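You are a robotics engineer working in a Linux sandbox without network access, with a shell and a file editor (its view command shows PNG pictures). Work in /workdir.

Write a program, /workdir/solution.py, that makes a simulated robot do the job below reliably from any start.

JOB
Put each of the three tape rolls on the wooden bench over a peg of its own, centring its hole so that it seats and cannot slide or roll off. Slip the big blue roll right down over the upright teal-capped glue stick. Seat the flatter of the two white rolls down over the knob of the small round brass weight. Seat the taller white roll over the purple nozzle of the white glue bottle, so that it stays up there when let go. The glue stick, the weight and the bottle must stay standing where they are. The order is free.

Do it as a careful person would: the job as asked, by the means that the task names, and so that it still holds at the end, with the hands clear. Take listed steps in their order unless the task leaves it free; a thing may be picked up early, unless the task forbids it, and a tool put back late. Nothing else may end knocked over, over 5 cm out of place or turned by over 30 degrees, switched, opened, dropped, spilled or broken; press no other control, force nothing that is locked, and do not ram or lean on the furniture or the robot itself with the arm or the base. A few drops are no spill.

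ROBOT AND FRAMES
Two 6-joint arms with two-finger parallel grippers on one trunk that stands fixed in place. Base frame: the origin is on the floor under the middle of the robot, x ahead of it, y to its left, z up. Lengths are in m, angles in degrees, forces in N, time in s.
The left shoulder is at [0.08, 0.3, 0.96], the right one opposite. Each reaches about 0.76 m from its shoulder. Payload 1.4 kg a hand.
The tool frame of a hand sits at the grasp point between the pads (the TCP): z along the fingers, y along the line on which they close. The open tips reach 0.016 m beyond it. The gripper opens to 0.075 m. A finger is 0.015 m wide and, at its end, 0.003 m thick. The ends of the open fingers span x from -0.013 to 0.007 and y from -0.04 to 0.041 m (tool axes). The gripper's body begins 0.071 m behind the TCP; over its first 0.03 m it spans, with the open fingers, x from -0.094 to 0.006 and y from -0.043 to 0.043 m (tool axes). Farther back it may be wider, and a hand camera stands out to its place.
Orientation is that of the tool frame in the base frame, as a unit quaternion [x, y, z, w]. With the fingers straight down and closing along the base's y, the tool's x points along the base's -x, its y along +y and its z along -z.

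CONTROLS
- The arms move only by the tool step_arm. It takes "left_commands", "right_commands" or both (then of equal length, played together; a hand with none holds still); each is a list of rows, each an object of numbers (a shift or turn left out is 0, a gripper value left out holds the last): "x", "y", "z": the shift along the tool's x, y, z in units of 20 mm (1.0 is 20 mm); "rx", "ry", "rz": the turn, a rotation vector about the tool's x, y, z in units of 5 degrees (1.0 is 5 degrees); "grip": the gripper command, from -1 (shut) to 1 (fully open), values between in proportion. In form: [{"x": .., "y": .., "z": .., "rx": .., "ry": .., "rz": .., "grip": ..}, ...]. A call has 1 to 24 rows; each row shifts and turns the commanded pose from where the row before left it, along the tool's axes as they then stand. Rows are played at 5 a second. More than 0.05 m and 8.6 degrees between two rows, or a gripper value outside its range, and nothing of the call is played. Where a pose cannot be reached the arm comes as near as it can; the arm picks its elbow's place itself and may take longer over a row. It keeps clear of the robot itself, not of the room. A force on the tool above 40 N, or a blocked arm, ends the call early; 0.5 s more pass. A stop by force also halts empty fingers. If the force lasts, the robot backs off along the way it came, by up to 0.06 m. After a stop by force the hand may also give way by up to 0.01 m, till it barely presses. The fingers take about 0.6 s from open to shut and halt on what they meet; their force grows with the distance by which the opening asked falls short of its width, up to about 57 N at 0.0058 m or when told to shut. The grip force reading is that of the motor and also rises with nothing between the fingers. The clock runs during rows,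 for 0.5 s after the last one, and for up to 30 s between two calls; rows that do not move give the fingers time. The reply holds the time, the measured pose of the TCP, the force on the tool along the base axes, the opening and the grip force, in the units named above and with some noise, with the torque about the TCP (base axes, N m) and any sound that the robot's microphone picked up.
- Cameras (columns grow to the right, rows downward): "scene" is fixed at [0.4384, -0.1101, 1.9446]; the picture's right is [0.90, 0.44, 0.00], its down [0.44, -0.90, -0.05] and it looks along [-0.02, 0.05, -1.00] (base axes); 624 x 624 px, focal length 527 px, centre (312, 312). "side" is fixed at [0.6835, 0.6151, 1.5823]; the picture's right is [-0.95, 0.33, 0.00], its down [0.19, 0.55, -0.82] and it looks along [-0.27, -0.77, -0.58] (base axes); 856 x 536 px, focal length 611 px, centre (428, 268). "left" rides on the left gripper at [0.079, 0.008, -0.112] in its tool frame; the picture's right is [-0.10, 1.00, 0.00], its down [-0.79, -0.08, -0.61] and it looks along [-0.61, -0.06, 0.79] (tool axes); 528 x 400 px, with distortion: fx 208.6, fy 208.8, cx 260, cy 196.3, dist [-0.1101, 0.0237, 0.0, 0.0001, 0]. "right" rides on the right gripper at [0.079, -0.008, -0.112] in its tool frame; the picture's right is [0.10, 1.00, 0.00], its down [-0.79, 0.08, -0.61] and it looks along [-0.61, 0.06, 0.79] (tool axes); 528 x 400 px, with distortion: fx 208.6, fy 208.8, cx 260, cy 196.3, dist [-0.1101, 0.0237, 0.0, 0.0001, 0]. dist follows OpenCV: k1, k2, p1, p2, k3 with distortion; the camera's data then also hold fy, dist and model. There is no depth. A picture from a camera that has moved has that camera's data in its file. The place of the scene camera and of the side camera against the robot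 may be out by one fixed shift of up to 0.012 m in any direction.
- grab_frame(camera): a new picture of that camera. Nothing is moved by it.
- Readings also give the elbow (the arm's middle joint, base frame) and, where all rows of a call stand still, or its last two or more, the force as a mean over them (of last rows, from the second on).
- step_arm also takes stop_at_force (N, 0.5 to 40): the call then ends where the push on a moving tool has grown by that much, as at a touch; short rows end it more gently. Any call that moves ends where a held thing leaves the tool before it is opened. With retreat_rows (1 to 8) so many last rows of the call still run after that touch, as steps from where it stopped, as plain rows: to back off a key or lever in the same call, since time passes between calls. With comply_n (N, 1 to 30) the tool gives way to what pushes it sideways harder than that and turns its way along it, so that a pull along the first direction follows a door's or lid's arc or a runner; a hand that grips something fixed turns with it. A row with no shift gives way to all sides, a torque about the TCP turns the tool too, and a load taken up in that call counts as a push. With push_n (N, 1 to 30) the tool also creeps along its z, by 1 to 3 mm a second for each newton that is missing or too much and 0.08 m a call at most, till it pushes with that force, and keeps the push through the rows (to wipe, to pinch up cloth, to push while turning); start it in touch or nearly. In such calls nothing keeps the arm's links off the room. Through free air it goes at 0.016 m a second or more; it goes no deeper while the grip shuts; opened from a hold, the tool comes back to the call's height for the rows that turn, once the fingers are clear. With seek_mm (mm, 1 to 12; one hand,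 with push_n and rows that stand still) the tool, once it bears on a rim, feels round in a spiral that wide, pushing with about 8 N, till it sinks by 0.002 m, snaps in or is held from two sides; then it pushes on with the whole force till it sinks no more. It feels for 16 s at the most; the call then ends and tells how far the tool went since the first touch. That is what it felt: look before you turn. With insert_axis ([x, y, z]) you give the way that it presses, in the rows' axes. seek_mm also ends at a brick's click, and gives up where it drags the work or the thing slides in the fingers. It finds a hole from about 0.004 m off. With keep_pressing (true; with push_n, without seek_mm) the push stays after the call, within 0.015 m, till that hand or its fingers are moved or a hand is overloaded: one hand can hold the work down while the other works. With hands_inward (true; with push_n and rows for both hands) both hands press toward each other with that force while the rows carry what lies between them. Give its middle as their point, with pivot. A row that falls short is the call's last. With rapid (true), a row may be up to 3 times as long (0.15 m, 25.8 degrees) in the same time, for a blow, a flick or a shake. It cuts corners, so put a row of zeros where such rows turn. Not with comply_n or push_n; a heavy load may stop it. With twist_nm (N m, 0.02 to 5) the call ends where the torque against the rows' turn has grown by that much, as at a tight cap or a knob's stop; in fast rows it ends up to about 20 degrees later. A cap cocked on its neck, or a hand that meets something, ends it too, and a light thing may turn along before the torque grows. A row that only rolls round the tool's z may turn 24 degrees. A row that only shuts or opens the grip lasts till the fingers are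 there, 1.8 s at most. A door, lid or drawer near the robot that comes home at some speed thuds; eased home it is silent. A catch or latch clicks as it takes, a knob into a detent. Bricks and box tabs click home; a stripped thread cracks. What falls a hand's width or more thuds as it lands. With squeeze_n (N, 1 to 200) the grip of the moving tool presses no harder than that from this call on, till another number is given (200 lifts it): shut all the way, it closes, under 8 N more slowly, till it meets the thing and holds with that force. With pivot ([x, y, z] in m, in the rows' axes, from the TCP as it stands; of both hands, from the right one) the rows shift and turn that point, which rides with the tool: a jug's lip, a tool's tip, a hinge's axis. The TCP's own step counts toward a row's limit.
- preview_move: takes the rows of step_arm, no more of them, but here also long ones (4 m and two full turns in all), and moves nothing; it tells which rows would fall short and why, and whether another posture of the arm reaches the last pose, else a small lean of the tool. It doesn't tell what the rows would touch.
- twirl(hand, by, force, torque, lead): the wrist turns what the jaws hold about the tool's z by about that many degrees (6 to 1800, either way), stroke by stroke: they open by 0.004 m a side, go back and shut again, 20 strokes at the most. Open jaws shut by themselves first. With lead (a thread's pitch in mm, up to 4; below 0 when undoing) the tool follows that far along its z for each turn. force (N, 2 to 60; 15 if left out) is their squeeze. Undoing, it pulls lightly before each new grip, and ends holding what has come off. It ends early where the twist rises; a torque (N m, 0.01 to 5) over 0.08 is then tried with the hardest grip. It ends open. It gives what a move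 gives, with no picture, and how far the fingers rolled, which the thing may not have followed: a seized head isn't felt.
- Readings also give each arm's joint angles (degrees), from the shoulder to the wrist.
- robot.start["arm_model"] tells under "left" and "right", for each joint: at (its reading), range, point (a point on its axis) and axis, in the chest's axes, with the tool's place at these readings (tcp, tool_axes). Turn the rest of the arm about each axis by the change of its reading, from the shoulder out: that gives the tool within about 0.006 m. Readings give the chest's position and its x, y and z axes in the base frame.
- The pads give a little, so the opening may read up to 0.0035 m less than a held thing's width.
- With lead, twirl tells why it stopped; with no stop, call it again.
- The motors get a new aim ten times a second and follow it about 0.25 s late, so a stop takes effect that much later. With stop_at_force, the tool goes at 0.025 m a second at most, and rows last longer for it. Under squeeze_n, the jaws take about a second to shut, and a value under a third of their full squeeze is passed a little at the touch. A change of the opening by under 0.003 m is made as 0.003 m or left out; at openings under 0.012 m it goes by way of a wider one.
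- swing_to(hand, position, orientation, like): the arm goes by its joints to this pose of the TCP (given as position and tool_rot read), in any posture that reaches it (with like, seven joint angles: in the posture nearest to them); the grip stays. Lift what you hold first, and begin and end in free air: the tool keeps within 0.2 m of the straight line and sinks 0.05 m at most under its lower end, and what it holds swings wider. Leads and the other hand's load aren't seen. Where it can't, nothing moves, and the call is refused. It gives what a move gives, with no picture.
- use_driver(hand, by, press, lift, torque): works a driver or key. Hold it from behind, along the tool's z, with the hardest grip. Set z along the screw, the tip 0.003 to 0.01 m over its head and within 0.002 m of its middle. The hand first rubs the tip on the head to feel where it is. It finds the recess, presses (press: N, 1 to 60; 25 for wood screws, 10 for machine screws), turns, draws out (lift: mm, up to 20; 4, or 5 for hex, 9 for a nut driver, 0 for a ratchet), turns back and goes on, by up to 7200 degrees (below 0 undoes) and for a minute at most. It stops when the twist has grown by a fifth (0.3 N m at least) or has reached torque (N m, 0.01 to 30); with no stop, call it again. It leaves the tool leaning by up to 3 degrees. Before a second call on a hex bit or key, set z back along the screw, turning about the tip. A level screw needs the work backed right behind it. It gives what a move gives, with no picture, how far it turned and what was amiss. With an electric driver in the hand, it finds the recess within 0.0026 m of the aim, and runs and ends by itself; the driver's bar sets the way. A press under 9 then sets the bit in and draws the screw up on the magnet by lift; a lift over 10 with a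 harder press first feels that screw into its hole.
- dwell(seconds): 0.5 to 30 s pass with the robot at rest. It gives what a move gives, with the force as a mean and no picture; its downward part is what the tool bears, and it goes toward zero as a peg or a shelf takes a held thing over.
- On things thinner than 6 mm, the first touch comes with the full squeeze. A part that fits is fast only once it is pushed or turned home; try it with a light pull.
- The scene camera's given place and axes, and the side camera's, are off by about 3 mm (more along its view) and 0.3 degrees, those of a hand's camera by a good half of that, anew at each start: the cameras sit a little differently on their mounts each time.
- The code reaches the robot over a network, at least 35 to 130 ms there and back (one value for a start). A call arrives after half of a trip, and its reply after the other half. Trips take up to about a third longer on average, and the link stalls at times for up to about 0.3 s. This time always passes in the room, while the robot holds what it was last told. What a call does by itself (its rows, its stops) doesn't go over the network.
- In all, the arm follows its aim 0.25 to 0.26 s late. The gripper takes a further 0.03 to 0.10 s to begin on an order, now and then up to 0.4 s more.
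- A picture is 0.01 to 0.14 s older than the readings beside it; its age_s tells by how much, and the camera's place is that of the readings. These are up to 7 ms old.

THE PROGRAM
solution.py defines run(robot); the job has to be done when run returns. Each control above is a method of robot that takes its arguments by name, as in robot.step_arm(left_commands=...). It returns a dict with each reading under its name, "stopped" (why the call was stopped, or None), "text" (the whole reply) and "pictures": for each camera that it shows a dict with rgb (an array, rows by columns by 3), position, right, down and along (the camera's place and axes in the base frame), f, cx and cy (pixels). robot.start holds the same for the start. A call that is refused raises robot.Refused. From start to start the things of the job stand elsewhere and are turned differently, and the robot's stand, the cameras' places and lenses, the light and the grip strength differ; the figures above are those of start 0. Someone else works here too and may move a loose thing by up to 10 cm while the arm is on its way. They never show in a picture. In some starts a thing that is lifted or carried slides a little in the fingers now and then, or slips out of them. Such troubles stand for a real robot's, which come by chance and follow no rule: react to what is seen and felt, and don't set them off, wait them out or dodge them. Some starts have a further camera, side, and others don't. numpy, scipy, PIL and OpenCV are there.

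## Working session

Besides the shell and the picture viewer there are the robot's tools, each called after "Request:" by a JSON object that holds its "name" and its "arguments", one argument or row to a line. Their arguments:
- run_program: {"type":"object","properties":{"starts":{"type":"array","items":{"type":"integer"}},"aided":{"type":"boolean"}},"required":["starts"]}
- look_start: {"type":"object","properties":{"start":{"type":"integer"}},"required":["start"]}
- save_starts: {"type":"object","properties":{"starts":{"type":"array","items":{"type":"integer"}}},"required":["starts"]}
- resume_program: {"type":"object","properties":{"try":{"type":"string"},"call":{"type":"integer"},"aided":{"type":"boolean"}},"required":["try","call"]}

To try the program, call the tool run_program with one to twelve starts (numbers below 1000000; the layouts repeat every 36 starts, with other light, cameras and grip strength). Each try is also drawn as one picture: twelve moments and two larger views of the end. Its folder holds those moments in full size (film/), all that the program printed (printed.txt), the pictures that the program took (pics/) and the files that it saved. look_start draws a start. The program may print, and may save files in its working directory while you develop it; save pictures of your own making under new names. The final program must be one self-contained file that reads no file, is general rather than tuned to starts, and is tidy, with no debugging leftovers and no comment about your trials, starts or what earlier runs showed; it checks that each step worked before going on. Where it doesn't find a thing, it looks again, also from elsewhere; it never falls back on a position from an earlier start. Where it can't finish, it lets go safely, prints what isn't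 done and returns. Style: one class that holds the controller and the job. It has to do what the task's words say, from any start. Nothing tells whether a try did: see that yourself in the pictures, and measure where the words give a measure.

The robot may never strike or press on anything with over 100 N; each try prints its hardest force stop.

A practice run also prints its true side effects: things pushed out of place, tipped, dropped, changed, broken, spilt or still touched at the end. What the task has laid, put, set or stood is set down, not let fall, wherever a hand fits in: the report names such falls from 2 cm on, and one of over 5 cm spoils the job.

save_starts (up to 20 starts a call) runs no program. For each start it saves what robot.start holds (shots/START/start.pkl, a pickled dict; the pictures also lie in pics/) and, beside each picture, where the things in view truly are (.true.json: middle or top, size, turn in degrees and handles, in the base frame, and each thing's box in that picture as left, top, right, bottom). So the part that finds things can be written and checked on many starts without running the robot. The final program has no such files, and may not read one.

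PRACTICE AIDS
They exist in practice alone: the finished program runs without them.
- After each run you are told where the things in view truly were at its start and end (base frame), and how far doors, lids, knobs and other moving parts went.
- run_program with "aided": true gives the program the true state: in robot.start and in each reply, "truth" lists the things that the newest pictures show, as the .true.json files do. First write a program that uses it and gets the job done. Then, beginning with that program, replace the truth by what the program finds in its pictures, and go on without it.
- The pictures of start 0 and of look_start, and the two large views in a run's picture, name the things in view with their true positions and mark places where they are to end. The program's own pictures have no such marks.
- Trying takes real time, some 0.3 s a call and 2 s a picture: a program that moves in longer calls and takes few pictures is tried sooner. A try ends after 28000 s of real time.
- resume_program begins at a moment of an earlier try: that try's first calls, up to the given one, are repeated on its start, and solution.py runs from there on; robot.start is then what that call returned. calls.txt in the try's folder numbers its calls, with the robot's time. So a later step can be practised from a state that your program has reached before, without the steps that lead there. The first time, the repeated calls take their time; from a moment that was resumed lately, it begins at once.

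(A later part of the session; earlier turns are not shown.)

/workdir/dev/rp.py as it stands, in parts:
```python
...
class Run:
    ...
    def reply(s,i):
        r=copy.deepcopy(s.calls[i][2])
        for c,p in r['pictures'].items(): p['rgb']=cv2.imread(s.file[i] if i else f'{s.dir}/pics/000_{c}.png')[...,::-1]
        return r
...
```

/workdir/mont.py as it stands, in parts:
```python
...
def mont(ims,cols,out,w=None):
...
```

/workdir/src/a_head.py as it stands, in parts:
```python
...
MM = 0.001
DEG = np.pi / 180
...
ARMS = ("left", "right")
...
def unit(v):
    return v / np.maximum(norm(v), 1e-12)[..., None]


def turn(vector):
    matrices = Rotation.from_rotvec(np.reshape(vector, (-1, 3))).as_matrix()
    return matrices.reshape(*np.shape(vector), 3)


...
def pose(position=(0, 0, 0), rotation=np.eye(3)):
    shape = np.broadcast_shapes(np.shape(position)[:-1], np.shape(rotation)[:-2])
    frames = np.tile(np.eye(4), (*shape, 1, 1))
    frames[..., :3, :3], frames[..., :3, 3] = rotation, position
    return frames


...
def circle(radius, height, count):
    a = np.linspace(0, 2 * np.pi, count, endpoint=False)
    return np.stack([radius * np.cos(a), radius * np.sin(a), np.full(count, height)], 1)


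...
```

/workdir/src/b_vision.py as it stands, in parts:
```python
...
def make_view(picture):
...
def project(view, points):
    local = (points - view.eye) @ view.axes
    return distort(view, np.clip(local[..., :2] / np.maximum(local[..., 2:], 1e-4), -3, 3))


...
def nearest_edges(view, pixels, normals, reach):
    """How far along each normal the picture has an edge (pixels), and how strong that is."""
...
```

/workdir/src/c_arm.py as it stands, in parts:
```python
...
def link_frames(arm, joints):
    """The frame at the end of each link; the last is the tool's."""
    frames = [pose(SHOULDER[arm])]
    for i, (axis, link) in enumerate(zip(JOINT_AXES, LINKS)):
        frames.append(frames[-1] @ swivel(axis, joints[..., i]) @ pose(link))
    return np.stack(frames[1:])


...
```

```bash
cd /workdir && cat build.py dev/footer.py dev/ed.py dev/lg.sh dev/sh.py dev/rp.py dev/rel.py; ls dev runs
```

```text
import sys
parts=[open('/workdir/src/'+n).read().strip('\n') for n in ('a_head.py','b_vision.py','c_arm.py','d_job.py')]
s='\n\n\n'.join(parts)+'\n'
open('/workdir/dev/core.py','w').write(s)
if 'final' not in sys.argv:
    s+='\n\n'+open('/workdir/dev/footer.py').read()
    for a in sys.argv[1:]: s+='\n\n'+open('/workdir/dev/'+a).read()
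open('/workdir/solution.py','w').write(s)
import pickle, time, traceback, copy
np.set_printoptions(precision=1, suppress=True, linewidth=200)
NAMES={"blue roll":"masking tape","glue stick":"glue stick","flat roll":"narrow tape roll","weight":"brass paper weight","tall roll":"medium tape roll","bottle":"glue bottle"}
LOG=[]
def log(*a): LOG.append(' '.join(str(x) for x in a))
class Spy:
    def __init__(s,robot):
        s.r=robot; s.Refused=robot.Refused; s.start=robot.start; s.calls=[]; s.truth={}; s.n=0; s.t=0; s.pics=0; s.note('start',{},robot.start)
    def note(s,fn,k,r):
        c=dict(r); c['pictures']={n:{a:b for a,b in p.items() if a!='rgb'} for n,p in (r.get('pictures') or {}).items()}
        s.calls.append((fn,k,c)); s.t=r.get('t',s.t)
        for x in r.get('truth') or []: s.truth[x['name']]=x
    def __getattr__(s,fn):
        def f(**k):
            s.n+=1; s.pics+=fn=='grab_frame'
            try: r=getattr(s.r,fn)(**k)
            except s.Refused as e:
                s.calls.append((fn,k,{'refused':str(e)})); raise
            s.note(fn,k,r); return r
        return f
_fit=fit
FITS=[]
def fit(view,guess,*a,**k):
    r=_fit(view,guess,*a,**k); FITS.append((guess,r)); return r
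class Dev(Job):
    moves=[]
    snaps=[]
    hook=None
    def err(s,t):
        x=s.robot.truth.get(NAMES[t.name])
        return '' if x is None else str(((t.foot+t.axis*t.shape.height/2-x['centre'])*1e3).round(1))
    def take_view(s,c):
        s.view=super().take_view(c); return s.view
    def fuse(s,view,measure,seen,noise):
        v,_,sp=s.expect(measure); d=seen-v; m=d@np.linalg.inv(sp+noise)@d
        s.chi.append('%.0f'%m); return super().fuse(view,measure,seen,noise)
    def look(s,camera,wanted=()):
        s.snaps.append((s.robot.n+1,camera,list(wanted),copy.deepcopy({k:v for k,v in s.__dict__.items() if k not in ('robot','view')})))
        FITS.clear(); s.chi=[]; seen=super().look(camera,wanted)
        last={g.name:r for g,r in FITS}
        log('#%d'%s.robot.n,'look',camera,' '.join('%s%s:%.2f/%.1f/%.1f'%('' if n in seen else '!',n[:4],r.support,r.match,r.share) for n,r in last.items() if r).replace('0.','.'),'chi',','.join(s.chi))
        if s.load and s.load.arm==camera:
            g=np.linalg.inv(s.load.grasp); c=s.carried(); o=''
            if PEG_OF[c.name] in s.axes:
                p=s.thing(PEG_OF[c.name]); o='rel %s'%((c.foot-p.foot)*1e3)+(' err %s %s'%(s.err(c),s.err(p)) if s.robot.truth else '')
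            log('      inhand',g[:3,3]*1e3,'pitch %.1f side %.1f tilt %.1f'%(np.arctan2(-g[0,2],-g[2,2])/DEG,g[1,2]/DEG,tilt_of(c.axis)/DEG),o)
        if Dev.hook: Dev.hook(s,seen)
        return seen
    def follow(s,arm,tools,*a,**k):
        h=s.hands[arm]; q0=h.joints; c0=solve_joints(arm,h.command); t0=s.tool(arm); want=s.postures(arm,tools)[0][-1]
        super().follow(arm,tools,*a,**k)
        e=(link_frames(arm,h.joints)[-1]-link_frames(arm,want)[-1])[:3,3]; Y=turn_about(UP,h.joints[0])
        s.moves.append((s.robot.n,arm,q0,c0,want,h.joints,solve_joints(arm,h.command),s.load.name if s.load else None))
        log('#%d'%s.robot.n,'move',arm,len(tools),(tools[-1]-t0)[:3,3]@Y*1e3,'off',e@Y*1e3)
    def send(s,arm,rows,*a,**o):
        try: super().send(arm,rows,*a,**o)
        finally:
            if 'grip' in rows[0]: log('#%d'%s.robot.n,'grip',arm,rows[0],s.hands[arm].opening)
    def choose(s,names):
        t=time.time(); p=super().choose(names)
        if p: log('PLAN',p.name,p.arm,'cost %.1f pitch %.0f heading %.0f'%(p.cost,np.arccos(-p.hold[2,2])/DEG,np.arctan2(-p.hold[0,1],p.hold[1,1])/DEG),'%.1fs'%(time.time()-t),[(t.name[:4],s.err(t)) for t in s.things()] if s.robot.truth else '')
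        return p
    def attempt(s,step,*a):
        log('STEP',step.__name__); ok=super().attempt(step,*a)
        if not ok: log('FAILED',step.__name__); print('  at call',s.robot.n,step.__name__)
        return ok
def run(robot):
    spy=Spy(robot); t=time.time()
    try:
        job=Dev(spy); job.work()
    except Exception:
        print(traceback.format_exc()[-1500:])
    finally:
        print('calls',spy.n,'pics',spy.pics,'t',spy.t,'real %.0f'%(time.time()-t))
        open('log.txt','w').write('\n'.join(LOG)+'\n')
        pickle.dump((spy.calls,Dev.moves,Dev.snaps),open('calls.pkl','wb'))
class F:
    def __init__(s,p): s.p='/workdir/'+p; s.s=open(s.p).read()
    def __enter__(s): return s
    def __exit__(s,t,*a):
        if t is None: open(s.p,'w').write(s.s)
    def rep(s,a,b):
        assert s.s.count(a)==1,(s.s.count(a),a); s.s=s.s.replace(a,b)
    def all(s,a,b):
        assert a in s.s,a; s.s=s.s.replace(a,b)
    def between(s,a,b,new):
        i=s.s.index(a); j=s.s.index(b,i) if b else len(s.s); s.s=s.s[:i]+new+s.s[j:]
#!/usr/bin/env python3
# condensed log: lg.sh run from to [f = full]
import sys,re
run=sys.argv[1]; a,b=(int(x) for x in (sys.argv[2:4] or (0,9999))); n=0; full='f' in sys.argv; keep=(); out=''
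P={'blue':'glue','flat':'weig','tall':'bott'}
for l in open(f'/workdir/runs/{run}/log.txt'):
    m=re.match(r'#(\d+)',l)
    if m: n=int(m.group(1))
    if l.startswith('PLAN'): keep=(l[5:9],P[l[5:9]]); l=l.split('[')[0]
    if not a<=n<=b: continue
    if ' look ' in l and not full and keep:
        w=l.split(); l=' '.join([w[0],w[2]]+[x for x in w[3:] if x.lstrip('!')[:4] in keep]+([w[-1]] if re.search(r'\d\d',w[-1]) and 'chi' in l else []))
    l=re.sub(r' +',' ',l.rstrip()).replace('[ ','[').replace(' ]',']').replace('/1.0/1.0','').replace('/1.0','/1').replace('right','R').replace('left','L').replace(' move','').replace('inhand','in').replace('pitch ','p').replace('side ','s').replace('tilt ','t')
    l=re.sub(r'(?<!\d)0\.(?=\d)','.',l)
    out+=(l if l.startswith(' in') else '\n'+l)
print(out)
import sys; sys.path+=['/workdir/dev']
from rp import *
ims=[]; mode=sys.argv[1]
for a in sys.argv[2:]:
    if '_' in a: r=Run(a.replace('_','_start')); continue
    j=r.look(int(a))
    if 'v' in mode: print(' '.join(' '.join(LOG).split()))
    box=(185,90,150,150) if 'z' in mode else (110,50,300,200) if 'm' in mode else None
    ims.append(draw(j,3 if 'z' in mode else 2 if 'm' in mode else 1,box,'n' not in mode))
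mont(ims,min(len(ims),4 if 'z' in mode else 3),'/workdir/v/a.png',400 if 'z' in mode else 528)
import sys,os,glob,copy; sys.path+=['/workdir']
from solution import *
import solution as S
from mont import *
class Refused(Exception): pass
class Run:
    def __init__(s,name):
        s.dir='/workdir/runs/'+name; d=pickle.load(open(s.dir+'/calls.pkl','rb')); s.calls,s.moves=d[:2]; s.snaps={x[0]:x[1:] for x in d[2]} if len(d)>2 else {}
        files=[f for f in sorted(glob.glob(s.dir+'/pics/*.png'),key=lambda f:int(os.path.basename(f).split('_')[0])) if not os.path.basename(f).startswith('000')]
        s.file=dict(zip([i for i,c in enumerate(s.calls) if c[0]=='grab_frame'],files))
        s.Refused=Refused; s.i=0; s.start=s.reply(0)
    def reply(s,i):
        r=copy.deepcopy(s.calls[i][2])
        for c,p in r['pictures'].items(): p['rgb']=cv2.imread(s.file[i] if i else f'{s.dir}/pics/000_{c}.png')[...,::-1]
        return r
    def nxt(s,**k): s.i+=1; return s.reply(s.i)
    step_arm=grab_frame=nxt
    def job(s,n):
        cam,wanted,d=s.snaps[n]; j=Dev.__new__(Dev); j.__dict__.update(copy.deepcopy(d)); s.i=n-1
        j.robot=Spy(s); j.robot.n=n-1; j.chi=[]
        for c in s.calls[:n+1]:
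            for x in c[2].get('truth') or []: j.robot.truth[x['name']]=x
        return j,cam,wanted
    def look(s,n):
        j,cam,w=s.job(n); LOG.clear(); j.seen=j.look(cam,w); Dev.snaps.clear(); return j
def draw(j,zoom=1,box=None,dots=True):
    v=j.view; im=v.rgb[...,::-1]
    x0,y0,w,h=box or (0,0,im.shape[1],im.shape[0])
    im=cv2.resize(cv2.copyMakeBorder(im,200,200,200,200,0)[y0+200:y0+h+200,x0+200:x0+w+200],None,fx=zoom,fy=zoom,interpolation=cv2.INTER_CUBIC)
    if dots:
      for t in j.things()+([j.carried()] if j.load else []):
        P,N,_=visible_outline(v,t,[o for o in j.screens(t.name) if o.name!=t.name])
        for p in project(v,P)[::1 if zoom>2 else 2]: cv2.circle(im,tuple(np.int32(((p+.5-[x0,y0])*zoom-.5)*16)),16 if zoom>2 else 8,(0,255,0) if t.name in j.seen else (0,0,255),-1,cv2.LINE_AA,4)
    cv2.putText(im,str(j.robot.n),(4,16),0,.5,(255,0,255),1)
    return im
if __name__=='__main__':
    r=Run(sys.argv[1]); mode=sys.argv[2]; ims=[]
    for n in map(int,sys.argv[3:]):
        j=r.look(n)
        if 'v' in mode: print('\n'.join(LOG))
        ims.append(draw(j,4,(190,100,130,130) if j.view.camera=='right' else (200,100,130,130),'n' not in mode) if 'z' in mode else draw(j,dots='n' not in mode))
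    mont(ims,min(3,len(ims)),'/workdir/v/a.png',520 if len(ims)>2 else None)
import sys; sys.path+=['/workdir/dev']
from rp import *
roll=sys.argv[1]+' roll'
for d in sorted(sum((glob.glob('/workdir/runs/'+a+'*') for a in sys.argv[2:]),[])):
    r=Run(os.path.basename(d)); o=[]; prev=None; last=None; h=HANDLING[roll]
    for n,(fn,k,c) in enumerate(r.calls):
        t={x['name']:x for x in c.get('truth') or []}
        if fn=='step_arm' and NAMES[roll] in t and NAMES[PEG_OF[roll]] in t:
            a,b=t[NAMES[roll]],t[NAMES[PEG_OF[roll]]]; e=(np.array(a['centre'])-b['centre'])*1e3; z=(a['centre'][2]-BENCH-SHAPES[roll].height/2)*1e3
            rows=k.get('left_commands') or k['right_commands']; g='grip' in rows[0]
            if norm(e[:2])<h.play*1e3+9 and z<(h.seat+h.top)*1e3+11:
                s='%.0f,%.0f,%.0f/%d%s'%(e[0],e[1],z,a['tilt'],'' if prev is None or prev==b['centre'] else '*'); prev=b['centre']
                if s!=last: o.append(('G' if g else '')+('#%d:'%n if g or not o else '')+s)
                last=s.rstrip('*')
    print(d[-7:],' '.join(o).replace('-0','0'),'ry',(a['yaw']-b['yaw'])%360,'wy',b['yaw'])
dev:
core.py
e1.py
e2.py
e3.py
e4.py
ed.py
footer.py
lg.sh
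lib0.py
poses4.pkl
rel.py
rp.py
sh.py
t1.py
t10.py
t11.py
t12.py
t13.py
t14.py
t15.py
t16.py
t2.py
t3.py
t4.py
t5.py
t6.py
t7.py
t8.py
t9.py
vis0.py
x1.py

runs:
003_start0
004_start0
005_start0
005_start36
006_start0
007_start0
008_start1
008_start2
008_start3
008_start4
009_start1
009_start3
009_start4
010_start1
010_start10
010_start3
010_start4
010_start5
010_start6
010_start7
010_start9
011_start10
011_start11
011_start12
011_start13
011_start14
011_start15
011_start16
011_start17
011_start18
011_start19
011_start5
011_start9
```

View /workdir/start0/pics/000_side.png

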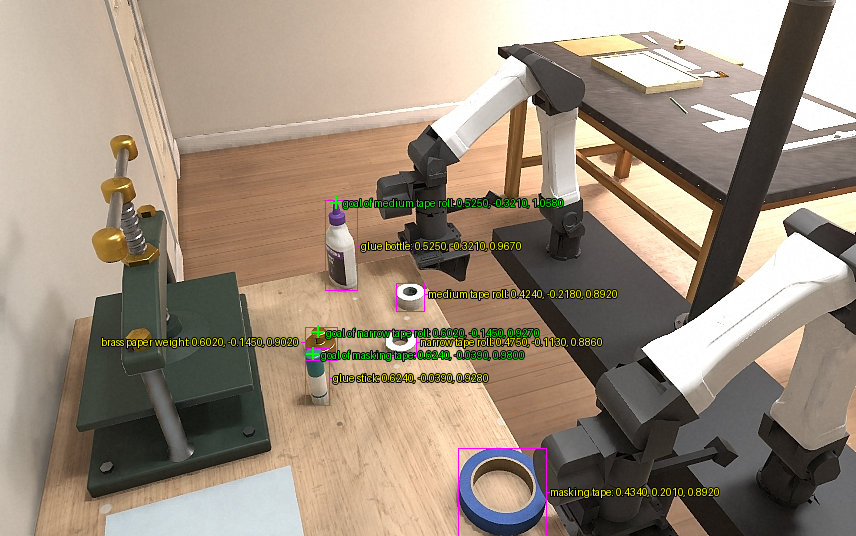

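```bash
cd /workdir && cat dev/t16.py; cat mont.py; cat dev/t13.py; python3 dev/sh.py m 011_5 11 25 011_15 77 79 011_11 40 70
```

```text
import sys; sys.path+=['/workdir/dev']
from rp import *
ims=[]
for run,n in (('011_start15',6),('011_start15',7),('010_start3',7),('011_start5',17)):
    j=Run(run).look(n); v=j.view; arm=v.camera; T=j.tool(arm); op=j.hands[arm].opening
    x0,y0=165,135; im=draw(j,4,(x0,y0,200,100),False)
    for s in (1,-1):
        for z,far,near,th in FINGER[:4]:
            for x,y,c in ((near,0,(0,255,0)),(near,th,(0,0,255)),(far,0,(255,0,0)),(far,th,(255,0,255))):
                p=project(v,transform(T,np.array([[x,s*(op/2+y),z]])))[0]
                cv2.circle(im,tuple(np.int32((p+.5-[x0,y0])*4)),2,c,-1)
    ims.append(im)
mont(ims,2,'/workdir/v/a.png',800)
import cv2,numpy as np,sys
def mont(ims,cols,out,w=None):
    if w: ims=[cv2.resize(i,(w,int(i.shape[0]*w/i.shape[1])),interpolation=cv2.INTER_AREA if w<i.shape[1] else cv2.INTER_CUBIC) for i in ims]
    H=max(i.shape[0] for i in ims);W=max(i.shape[1] for i in ims)
    rows=(len(ims)+cols-1)//cols
    M=np.zeros((rows*H,cols*W,3),np.uint8)
    for k,i in enumerate(ims):
        r,c=divmod(k,cols); M[r*H:r*H+i.shape[0],c*W:c*W+i.shape[1]]=i
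    cv2.imwrite(out,M)
import sys,pickle,json,time; sys.path+=['.']
from solution import *
class R: Refused=KeyError
for s in (map(int,sys.argv[1:]) if sys.argv[1:] else range(36)):
    r=R(); r.start=pickle.load(open(f'shots/{s}/start.pkl','rb'))
    t={x['name']:np.array(x['centre']) for x in json.load(open(f'shots/{s}/pics/000_scene.true.json'))['things']}
    j=Job(r)
    for n in THINGS: j.relocate(placed(n,[*t[NAMES[n]][:2],BENCH]),[.001]*3)
    j.press=pose(np.r_[t['light pad'][:2]+[.21,-.6],BENCH])
    todo=list(PEG_OF); o=[]; t0=time.time()
    while todo:
        p=j.choose(todo)
        if p is None: o.append('NONE '+str([(n,j.plan(n,()).cost) for n in todo])); break
        todo.remove(p.name); n=p.name; hd=np.arctan2(-p.hold[0,1],p.hold[1,1])
        j.load=Record(arm=p.arm,name=n,grasp=swivel(UP,-hd)@p.hold); foot=j.thing(n).foot; del j.axes[n]
        def mg(T,op):
            q,g=j.gaps(p.arm,T,op,j.things()); g[3:5,0]=1
            if n!='blue roll': g[3:5,2+[x.name for x in j.things()].index(PEG_OF[n])]+=.02
            return '%.0f'%(g.min()*1e3),q
        g1,_=mg(pose(foot)@p.hold,HANDLING[n].approach)
        try: j.plan_seat(); seat=pose(-j.thing(PEG_OF[n]).foot)@j.over_seat(j.load.lowest)
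        except RuntimeError as e: o.append(str(e)); break
        T=pose(j.thing(PEG_OF[n]).foot)@seat@j.load.grasp; g2,q=mg(T,HANDLING[n].release)
        o.append('%s %s c%.0f p%.0f l%.0f o%.0f e%.0f g%s/%s d%.0f'%(n[0],p.arm[0].upper(),p.cost,np.arccos(-p.hold[2,2])/DEG,tilt_of(seat[:3,2])/DEG,norm(seat[:2,3])*1e3,q[2]/DEG,g1,g2,j.load.lowest*1e3))
        j.relocate(placed(n,j.thing(PEG_OF[n]).foot+seat[:3,3]),[.001]*3); j.load=None
    print(s,' | '.join(o).replace(' l0','').replace(' o0','').replace(' d0',''),'%.0fs'%(time.time()-t0),flush=True)Traceback (most recent call last):
  File "/workdir/dev/sh.py", line 6, in <module>
    j=r.look(int(a))
  File "/workdir/dev/rp.py", line 25, in look
    j,cam,w=s.job(n); LOG.clear(); j.seen=j.look(cam,w); Dev.snaps.clear(); return j
            ~~~~~^^^
  File "/workdir/dev/rp.py", line 19, in job
    cam,wanted,d=s.snaps[n]; j=Dev.__new__(Dev); j.__dict__.update(copy.deepcopy(d)); s.i=n-1
                 ~~~~~~~^^^
KeyError: 70
```

View /workdir/v/a.png

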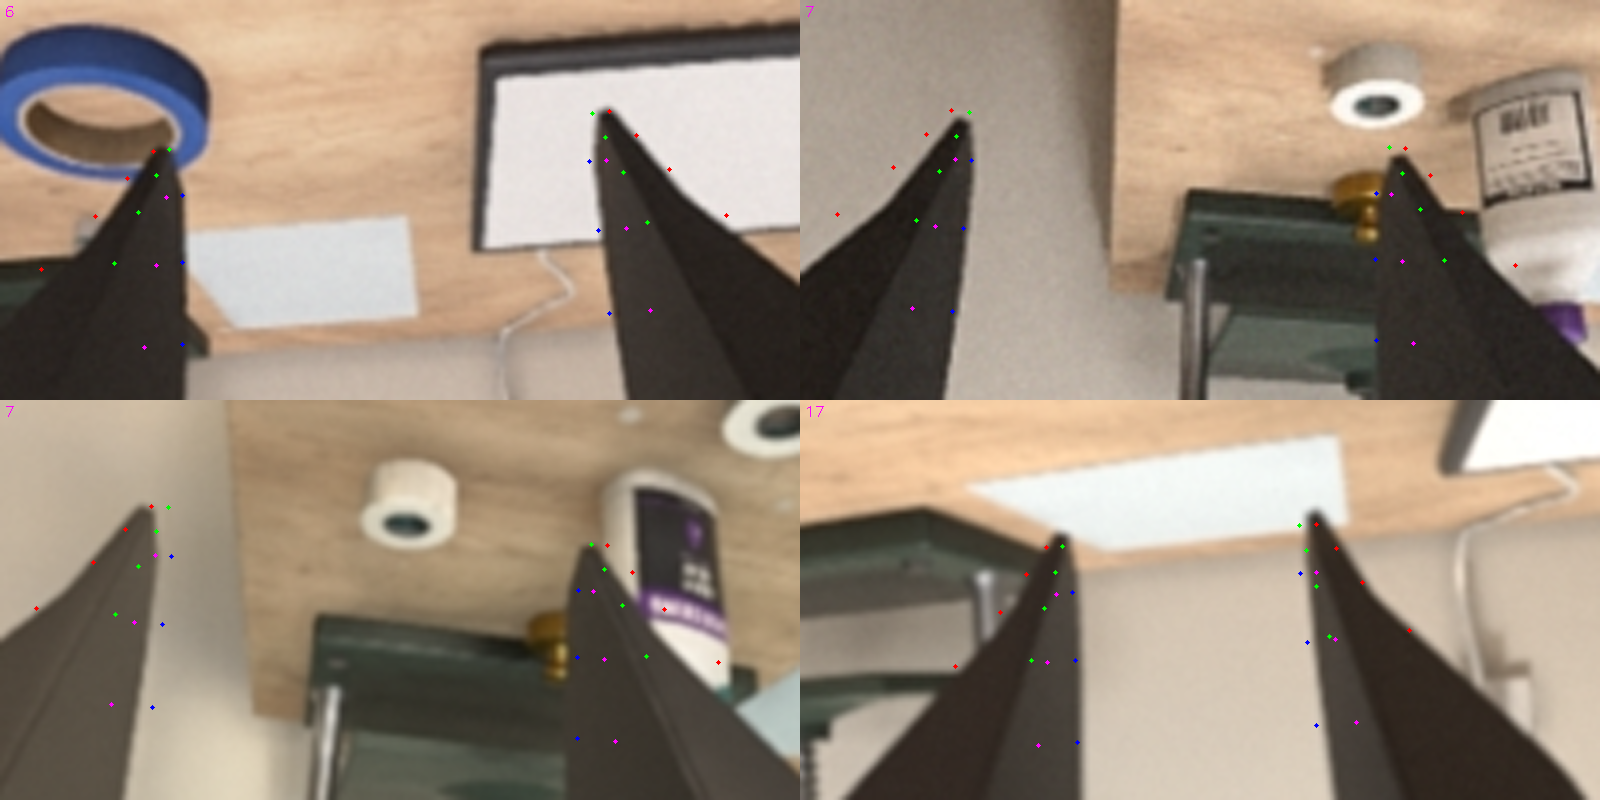

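```bash
cd /workdir && cp -r src src_v2 && cat > dev/t17.py <<'E'
import sys; sys.path+=['/workdir/dev']
from rp import *
from scipy.optimize import least_squares
data=[]
for d in sorted(glob.glob('/workdir/runs/01[01]*')):
    r=Run(os.path.basename(d)); cnt={}
    for n,(cam,w,snap) in r.snaps.items():
        if cam in ARMS and not snap['load']:
            op=snap['hands'][cam].opening; k=(cam,round(op*200)); cnt[k]=cnt.get(k,0)+1
            if cnt[k]>1: continue
            v=make_view(r.reply(n)['pictures'][cam]); T=link_frames(cam,snap['hands'][cam].joints)[-1]
            M=np.linalg.inv(T)@pose(v.eye,v.axes); v.eye,v.axes=M[:3,3],M[:3,:3]
            v.lab=cv2.GaussianBlur(cv2.cvtColor(v.rgb.astype(np.float32)/255,cv2.COLOR_RGB2Lab),(0,0),.6)*np.float32([1,1.5,1.5])
            data.append((d[-11:]+cam,v,op))
print(len(data),sorted({round(o*1e3) for _,_,o in data}))
keys=sorted({k for k,_,_ in data})
V0=np.array([(-32,0,-20),(-21,0,-6),(-12,0,6),(-4,0,15.5),(5,0.5,16),(6,2.5,16),(7,4.5,6),(8,6.5,-6),(9,9.5,-20)],float)
def pts(V,op):
    P=[];Tn=[]
    for s in (1,-1):
        W=(V*MM+[0,op/2,0])*[1,s,1]
        for i,(a,b) in enumerate(zip(W,W[1:])):
            u=(np.arange(5)+.5)/5 if i!=4 else np.array([.35,.5,.65])
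            P.append(a+u[:,None]*(b-a)); Tn.append(np.tile(unit(b-a),(len(u),1)))
    return np.concatenate(P),np.concatenate(Tn)
V=V0.copy(); E={k:np.zeros(6) for k in keys}
def proj(v,e,P):
    return project(v,(P-v.eye-e[:3]*MM)@turn(e[3:]*DEG)+v.eye)
for it,reach in enumerate((6,6,4,4,3,2,2,2,1.5,1.5,1.5)):
    nv=V.size; n=nv+6*len(keys); H=np.zeros((n,n)); g=np.zeros(n); allm=[]
    for k,v,op in data:
        e=E[k]; P,Tn=pts(V,op); px=proj(v,e,P); al=unit(proj(v,e,P+1e-4*Tn)-px); N=al[:,::-1]*[1,-1]
        m,st=nearest_edges(v,px,N,reach); w=(np.minimum(st/8,1)/(1+(3*m/reach)**2)/.4)**2; allm.append(np.where(st>6,m,np.nan))
        J=[((proj(v,e,pts(V+.01*np.eye(nv)[i].reshape(-1,3),op)[0])-px)*N).sum(1)/.01 for i in range(nv)]+[((proj(v,e+.01*np.eye(6)[i],P)-px)*N).sum(1)/.01 for i in range(6)]
        J=np.array(J).T; ix=np.r_[np.arange(nv),nv+6*keys.index(k)+np.arange(6)]
        H[np.ix_(ix,ix)]+=(J.T*w)@J; g[ix]+=J.T@(w*m)
    pv=np.ones_like(V)/1.5**2; pv[:,2]=1/.05**2; pv[3:6,2]=1
    p=np.r_[pv.ravel(),np.tile([1/1.5**2]*3+[1/.18**2]*3,len(keys))]; x=np.r_[(V-V0).ravel(),np.concatenate([E[k] for k in keys])]
    d=np.linalg.solve(H+np.diag(p),g-p*x); V+=d[:nv].reshape(-1,3)
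    for i,k in enumerate(keys): E[k]+=d[nv+6*i:nv+6*i+6]
np.set_printoptions(precision=2)
print(V); A=np.array(list(E.values())); print(A.mean(0),A.std(0)); allm=np.array(allm); print(np.nanmedian(allm,0),np.nanmedian(np.abs(allm)))
ims=[]
for k,v,op in data[3::17][:6]:
    x0,y0=165,135; im=cv2.resize(v.rgb[y0:y0+100,x0:x0+200,::-1],None,fx=4,fy=4,interpolation=cv2.INTER_CUBIC)
    for p in proj(v,E[k],pts(V,op)[0]): cv2.circle(im,tuple(np.int32((p+.5-[x0,y0])*4)),1,(0,255,0),-1)
    ims.append(im)
mont(ims,2,'/workdir/v/a.png',700)
E
python3 dev/t17.py
```

```text
128 [0, 26, 27, 28, 42, 43, 66, 70, 71, 75]
[[-38.19   1.72 -19.99]
 [-25.92   0.91  -5.99]
 [-14.64   0.22   5.99]
 [ -4.21   0.29  17.33]
 [  5.95   0.4   17.35]
 [  6.14   2.82  17.66]
 [  6.42   4.84   6.  ]
 [  5.4    7.56  -6.06]
 [  6.68  11.43 -20.  ]]
[ 0.46  0.39  1.11  0.03  0.03 -0.02] [1.76 1.27 2.3  0.1  0.07 0.13]
[-0.01 -0.01  0.   -0.02 -0.02 -0.01  0.04  0.04  0.13  0.01 -0.05 -0.04  0.   -0.    0.   -0.03 -0.01  0.    0.01 -0.04 -0.01  0.01 -0.01 -0.06  0.03  0.04 -0.01 -0.03 -0.02 -0.01  0.02  0.07  0.11
 -0.09 -0.26 -0.16  0.    0.11 -0.04 -0.03 -0.04  0.01  0.    0.01 -0.01 -0.04 -0.07  0.03  0.09  0.01 -0.02 -0.03 -0.03  0.01 -0.05 -0.06 -0.03  0.03 -0.01 -0.02 -0.01  0.04 -0.07 -0.07 -0.03  0.01
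  0.02  0.02 -0.04 -0.12 -0.22 -0.02  0.2   0.07  0.01 -0.1 ] 0.18217118084430695
```

View /workdir/v/a.png

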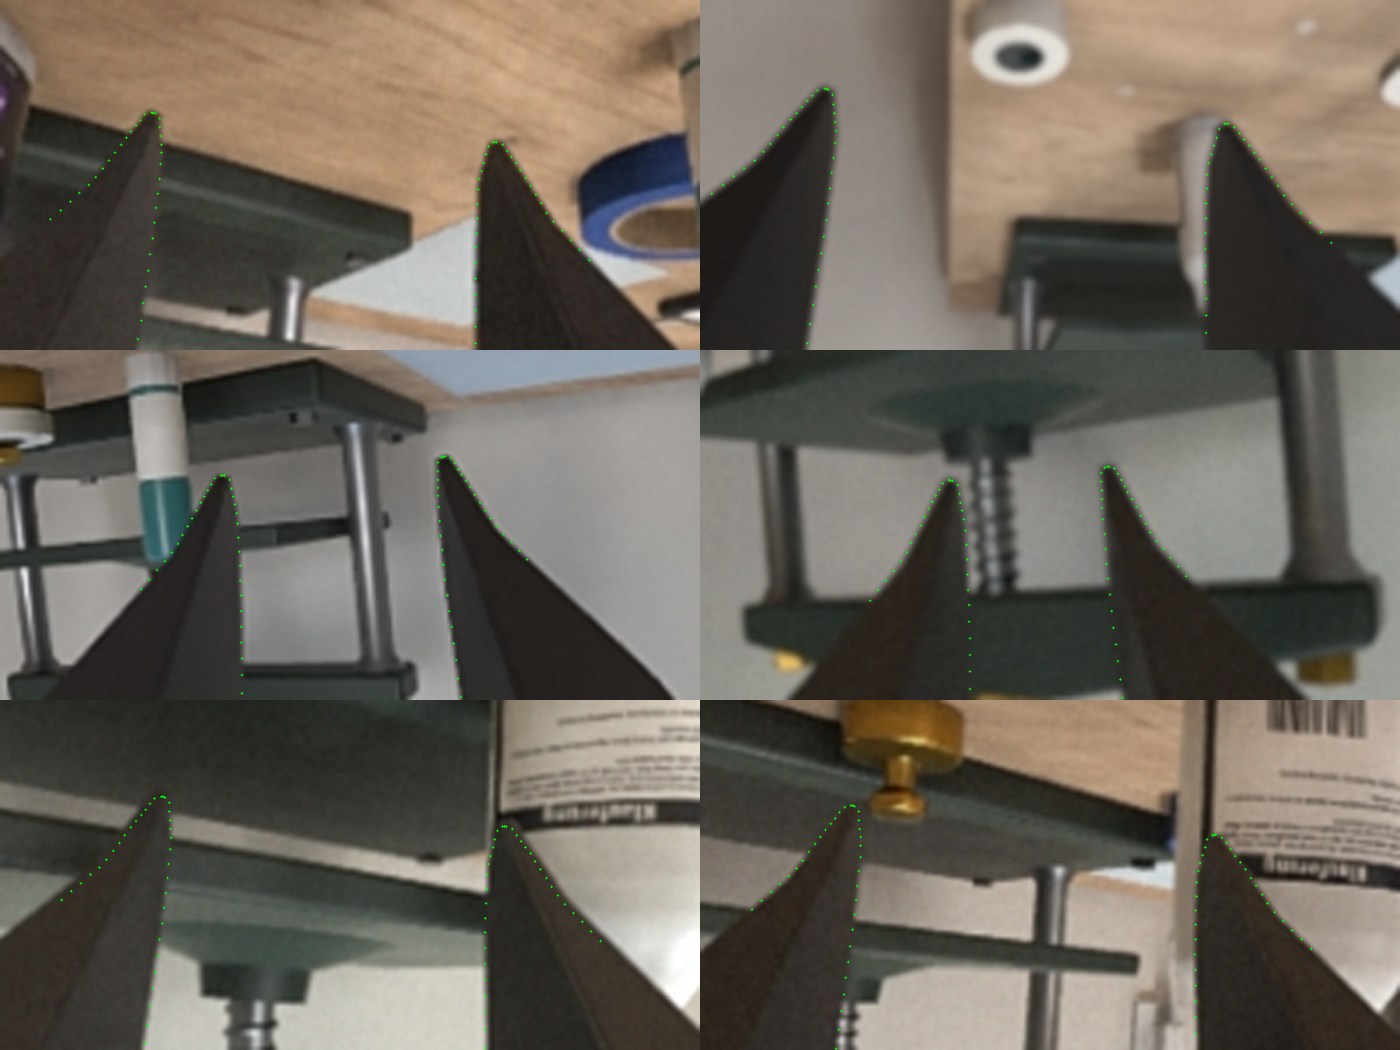

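```bash
cd /workdir && python3 dev/rel.py flat 010 011 | cut -c1-260; cat dev/x1.py
```

```text
_start1 #23:-7,-3,53/11 -6,-3,50/11 -1,0,40/11 1,0,27/3 0,0,24/1 0,0,23/1 G#30:0,0,21/0 ry 181.0 wy -64.0
start10 #50:-5,4,52/11 -3,5,53/10 -4,4,52/10 -5,3,49/11 -1,0,40/12 0,0,37/4 0,-1,25/3 0,-1,21/2 G#62:0,-1,21/0 ry 108.0 wy 107.0
_start3 #24:-6,-1,55/8 -6,-2,52/9 -6,-3,48/9 -5,-3,51/9 -1,0,40/10 0,0,30/2 0,0,26/0 1,0,24/0 G#34:1,0,21/0 ry 216.0 wy 133.0
_start4 #27:-6,0,53/11 -1,0,40/12 0,0,28/4 0,0,24/2 G#33:0,0,21/0 ry 41.0 wy 58.0
_start5 #68:-5,-3,52/10 -1,0,40/9 0,0,38/2 1,0,26/1 1,0,24/1 G#74:2,0,21/0 ry 63.0 wy 81.0
_start6 #24:-7,-2,51/10 -1,0,40/11 0,0,24/2 1,1,21/0 ry 266.0 wy 1.0
_start7 #53:-6,0,51/9 -1,0,39/10 0,1,24/1 1,1,21/0 ry 63.0 wy -130.0
_start9 #55:-7,-3,50/10 -1,0,40/11 0,0,38/3 1,0,25/2 1,0,26/1 G#61:1,0,21/0 ry 320.0 wy -5.0
start10 #86:-5,4,51/11 -5,1,50/11 -6,3,52/10 0,0,39/10 0,0,38/3 1,0,38/3 1,0,38/2 0,0,38/2* G#100:-2,1,21/0 G#119:-2,0,21/0 -4,2,27/5* ry 133.0 wy 110.0
start11 #92:-6,-4,52/9 -5,-3,53/9 0,0,37/9 0,0,22/0 1,1,24/1 G#99:1,0,21/0 ry 73.0 wy -173.0
start12 #55:-7,-2,50/9 -3,-3,54/10 -7,-3,49/9 -4,-3,52/10 -5,-3,51/9 -1,0,40/10 0,0,28/1 1,-1,24/0 0,-1,22/1 G#66:0,-1,21/0 ry 266.0 wy -23.0
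start13 #87:-7,-4,51/9 -5,-3,52/10 -1,0,40/10 0,0,38/3 0,0,38/2 1,0,37/0 0,0,26/1 -1,-1,22/3 G#97:-1,-1,21/0 ry 299.0 wy -39.0
start14 #57:-8,-3,55/10 -6,-1,54/11 -5,-4,53/10 -5,-5,52/11 -5,-5,50/11 -6,-2,51/11 -1,0,40/11 0,0,25/1 1,1,23/3 G#70:1,1,21/0 ry 103.0 wy -136.0
start15 #93:5,-1,53/12 6,-1,55/11 5,-2,55/11 2,-2,51/10 2,1,52/11 -1,2,49/10 -1,2,50/10 -3,4,51/11 3,7,53/12 3,8,53/12 2,7,55/12 0,5,55/11 -1,5,53/11 -6,1,51/8 -6,-3,52/8 0,0,39/9 0,0,37/1 1,0,37/1 1,0,37/0 0,0,36/1 0,0,26/1 0,0,26/2 G#204:0,0,23/5 ry 114.0 wy
start16 #57:-9,-2,50/10 -4,-1,55/11 -8,-2,49/10 -5,-1,55/11 -5,-2,52/11 -1,0,40/11 -1,0,24/2 0,-1,22/1 G#67:0,-1,21/0 ry 52.0 wy 135.0
start17 #26:-6,-4,49/9 -1,0,38/10* 0,1,27/2 1,1,23/0 1,0,21/0 ry 286.0 wy 168.0
start18 #56:-6,-5,52/9 -6,-5,51/9 -7,-5,51/9 0,0,39/10 1,0,38/2 1,0,38/1 0,0,37/1* -2,-1,22/1* G#66:-2,-1,21/0 ry 21.0 wy -16.0
start19 #57:-6,3,50/13 -1,0,41/12 0,0,37/5 0,-1,28/4 1,0,25/2 2,-1,24/3 G#64:1,-1,23/5 ry 338.0 wy 137.0
_start5 #112:-7,-3,51/9 -1,0,40/10 0,0,28/1 0,0,28/0 0,0,25/1 1,0,25/1 G#119:0,0,21/0 ry 62.0 wy 81.0
_start9 #60:-6,-3,53/9 -1,0,40/10* -1,0,24/1* 1,1,24/0 G#65:1,1,21/0 ry 319.0 wy -5.0
rng=np.random.default_rng(1)
def _choose(s,names): return Job.choose(s,[n for n in names if n=='flat roll'])
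Dev.choose=_choose
def _seat(s):
    arm=s.load.arm; s.plan_seat(); s.travel(arm,s.over_seat(0.048,-.003)@s.load.grasp); P=s.load.place.copy(); out=[]
    print('pitch %.0f'%(np.arccos(-s.load.grasp[2,2])/DEG),s.hands[arm].joints/DEG,s.load.lowest)
    for d,e in [(3,0),(3,1.2),(3,-1.2),(5,0),(1,0),(3,2),(3,-2),(5,1.5),(1.5,-1.5),(3,3),(3,-3),(7,0)]:
        s.load.place=P@pose(e*MM*LEFT); n=s.robot.n
        if not s.centre(-d*MM): out.append('nocentre'); continue
        m=(s.carried().foot-s.thing('weight').foot)@P[:3,:3]*1e3; T=s.robot.truth
        tr=(np.array(T[NAMES['flat roll']]['centre'])-T[NAMES['weight']]['centre'])@P[:3,:3]*1e3
        ok=s.thread(-d*MM); m2=(s.carried().foot-s.thing('weight').foot)@P[:3,:3]*1e3
        out.append('#%d n%d %s t%s -> %s %s'%(s.robot.n,(s.robot.n-n)//2,m[:2],tr[:2].round(),m2,'IN' if ok else '-'))
        s.move(arm,pose((0.034-s.height())*UP)@s.tool(arm))
    open('trials.txt','w').write('\n'.join(out)+'\n')
    Job.seat(s)
Dev.seat=_seat
```

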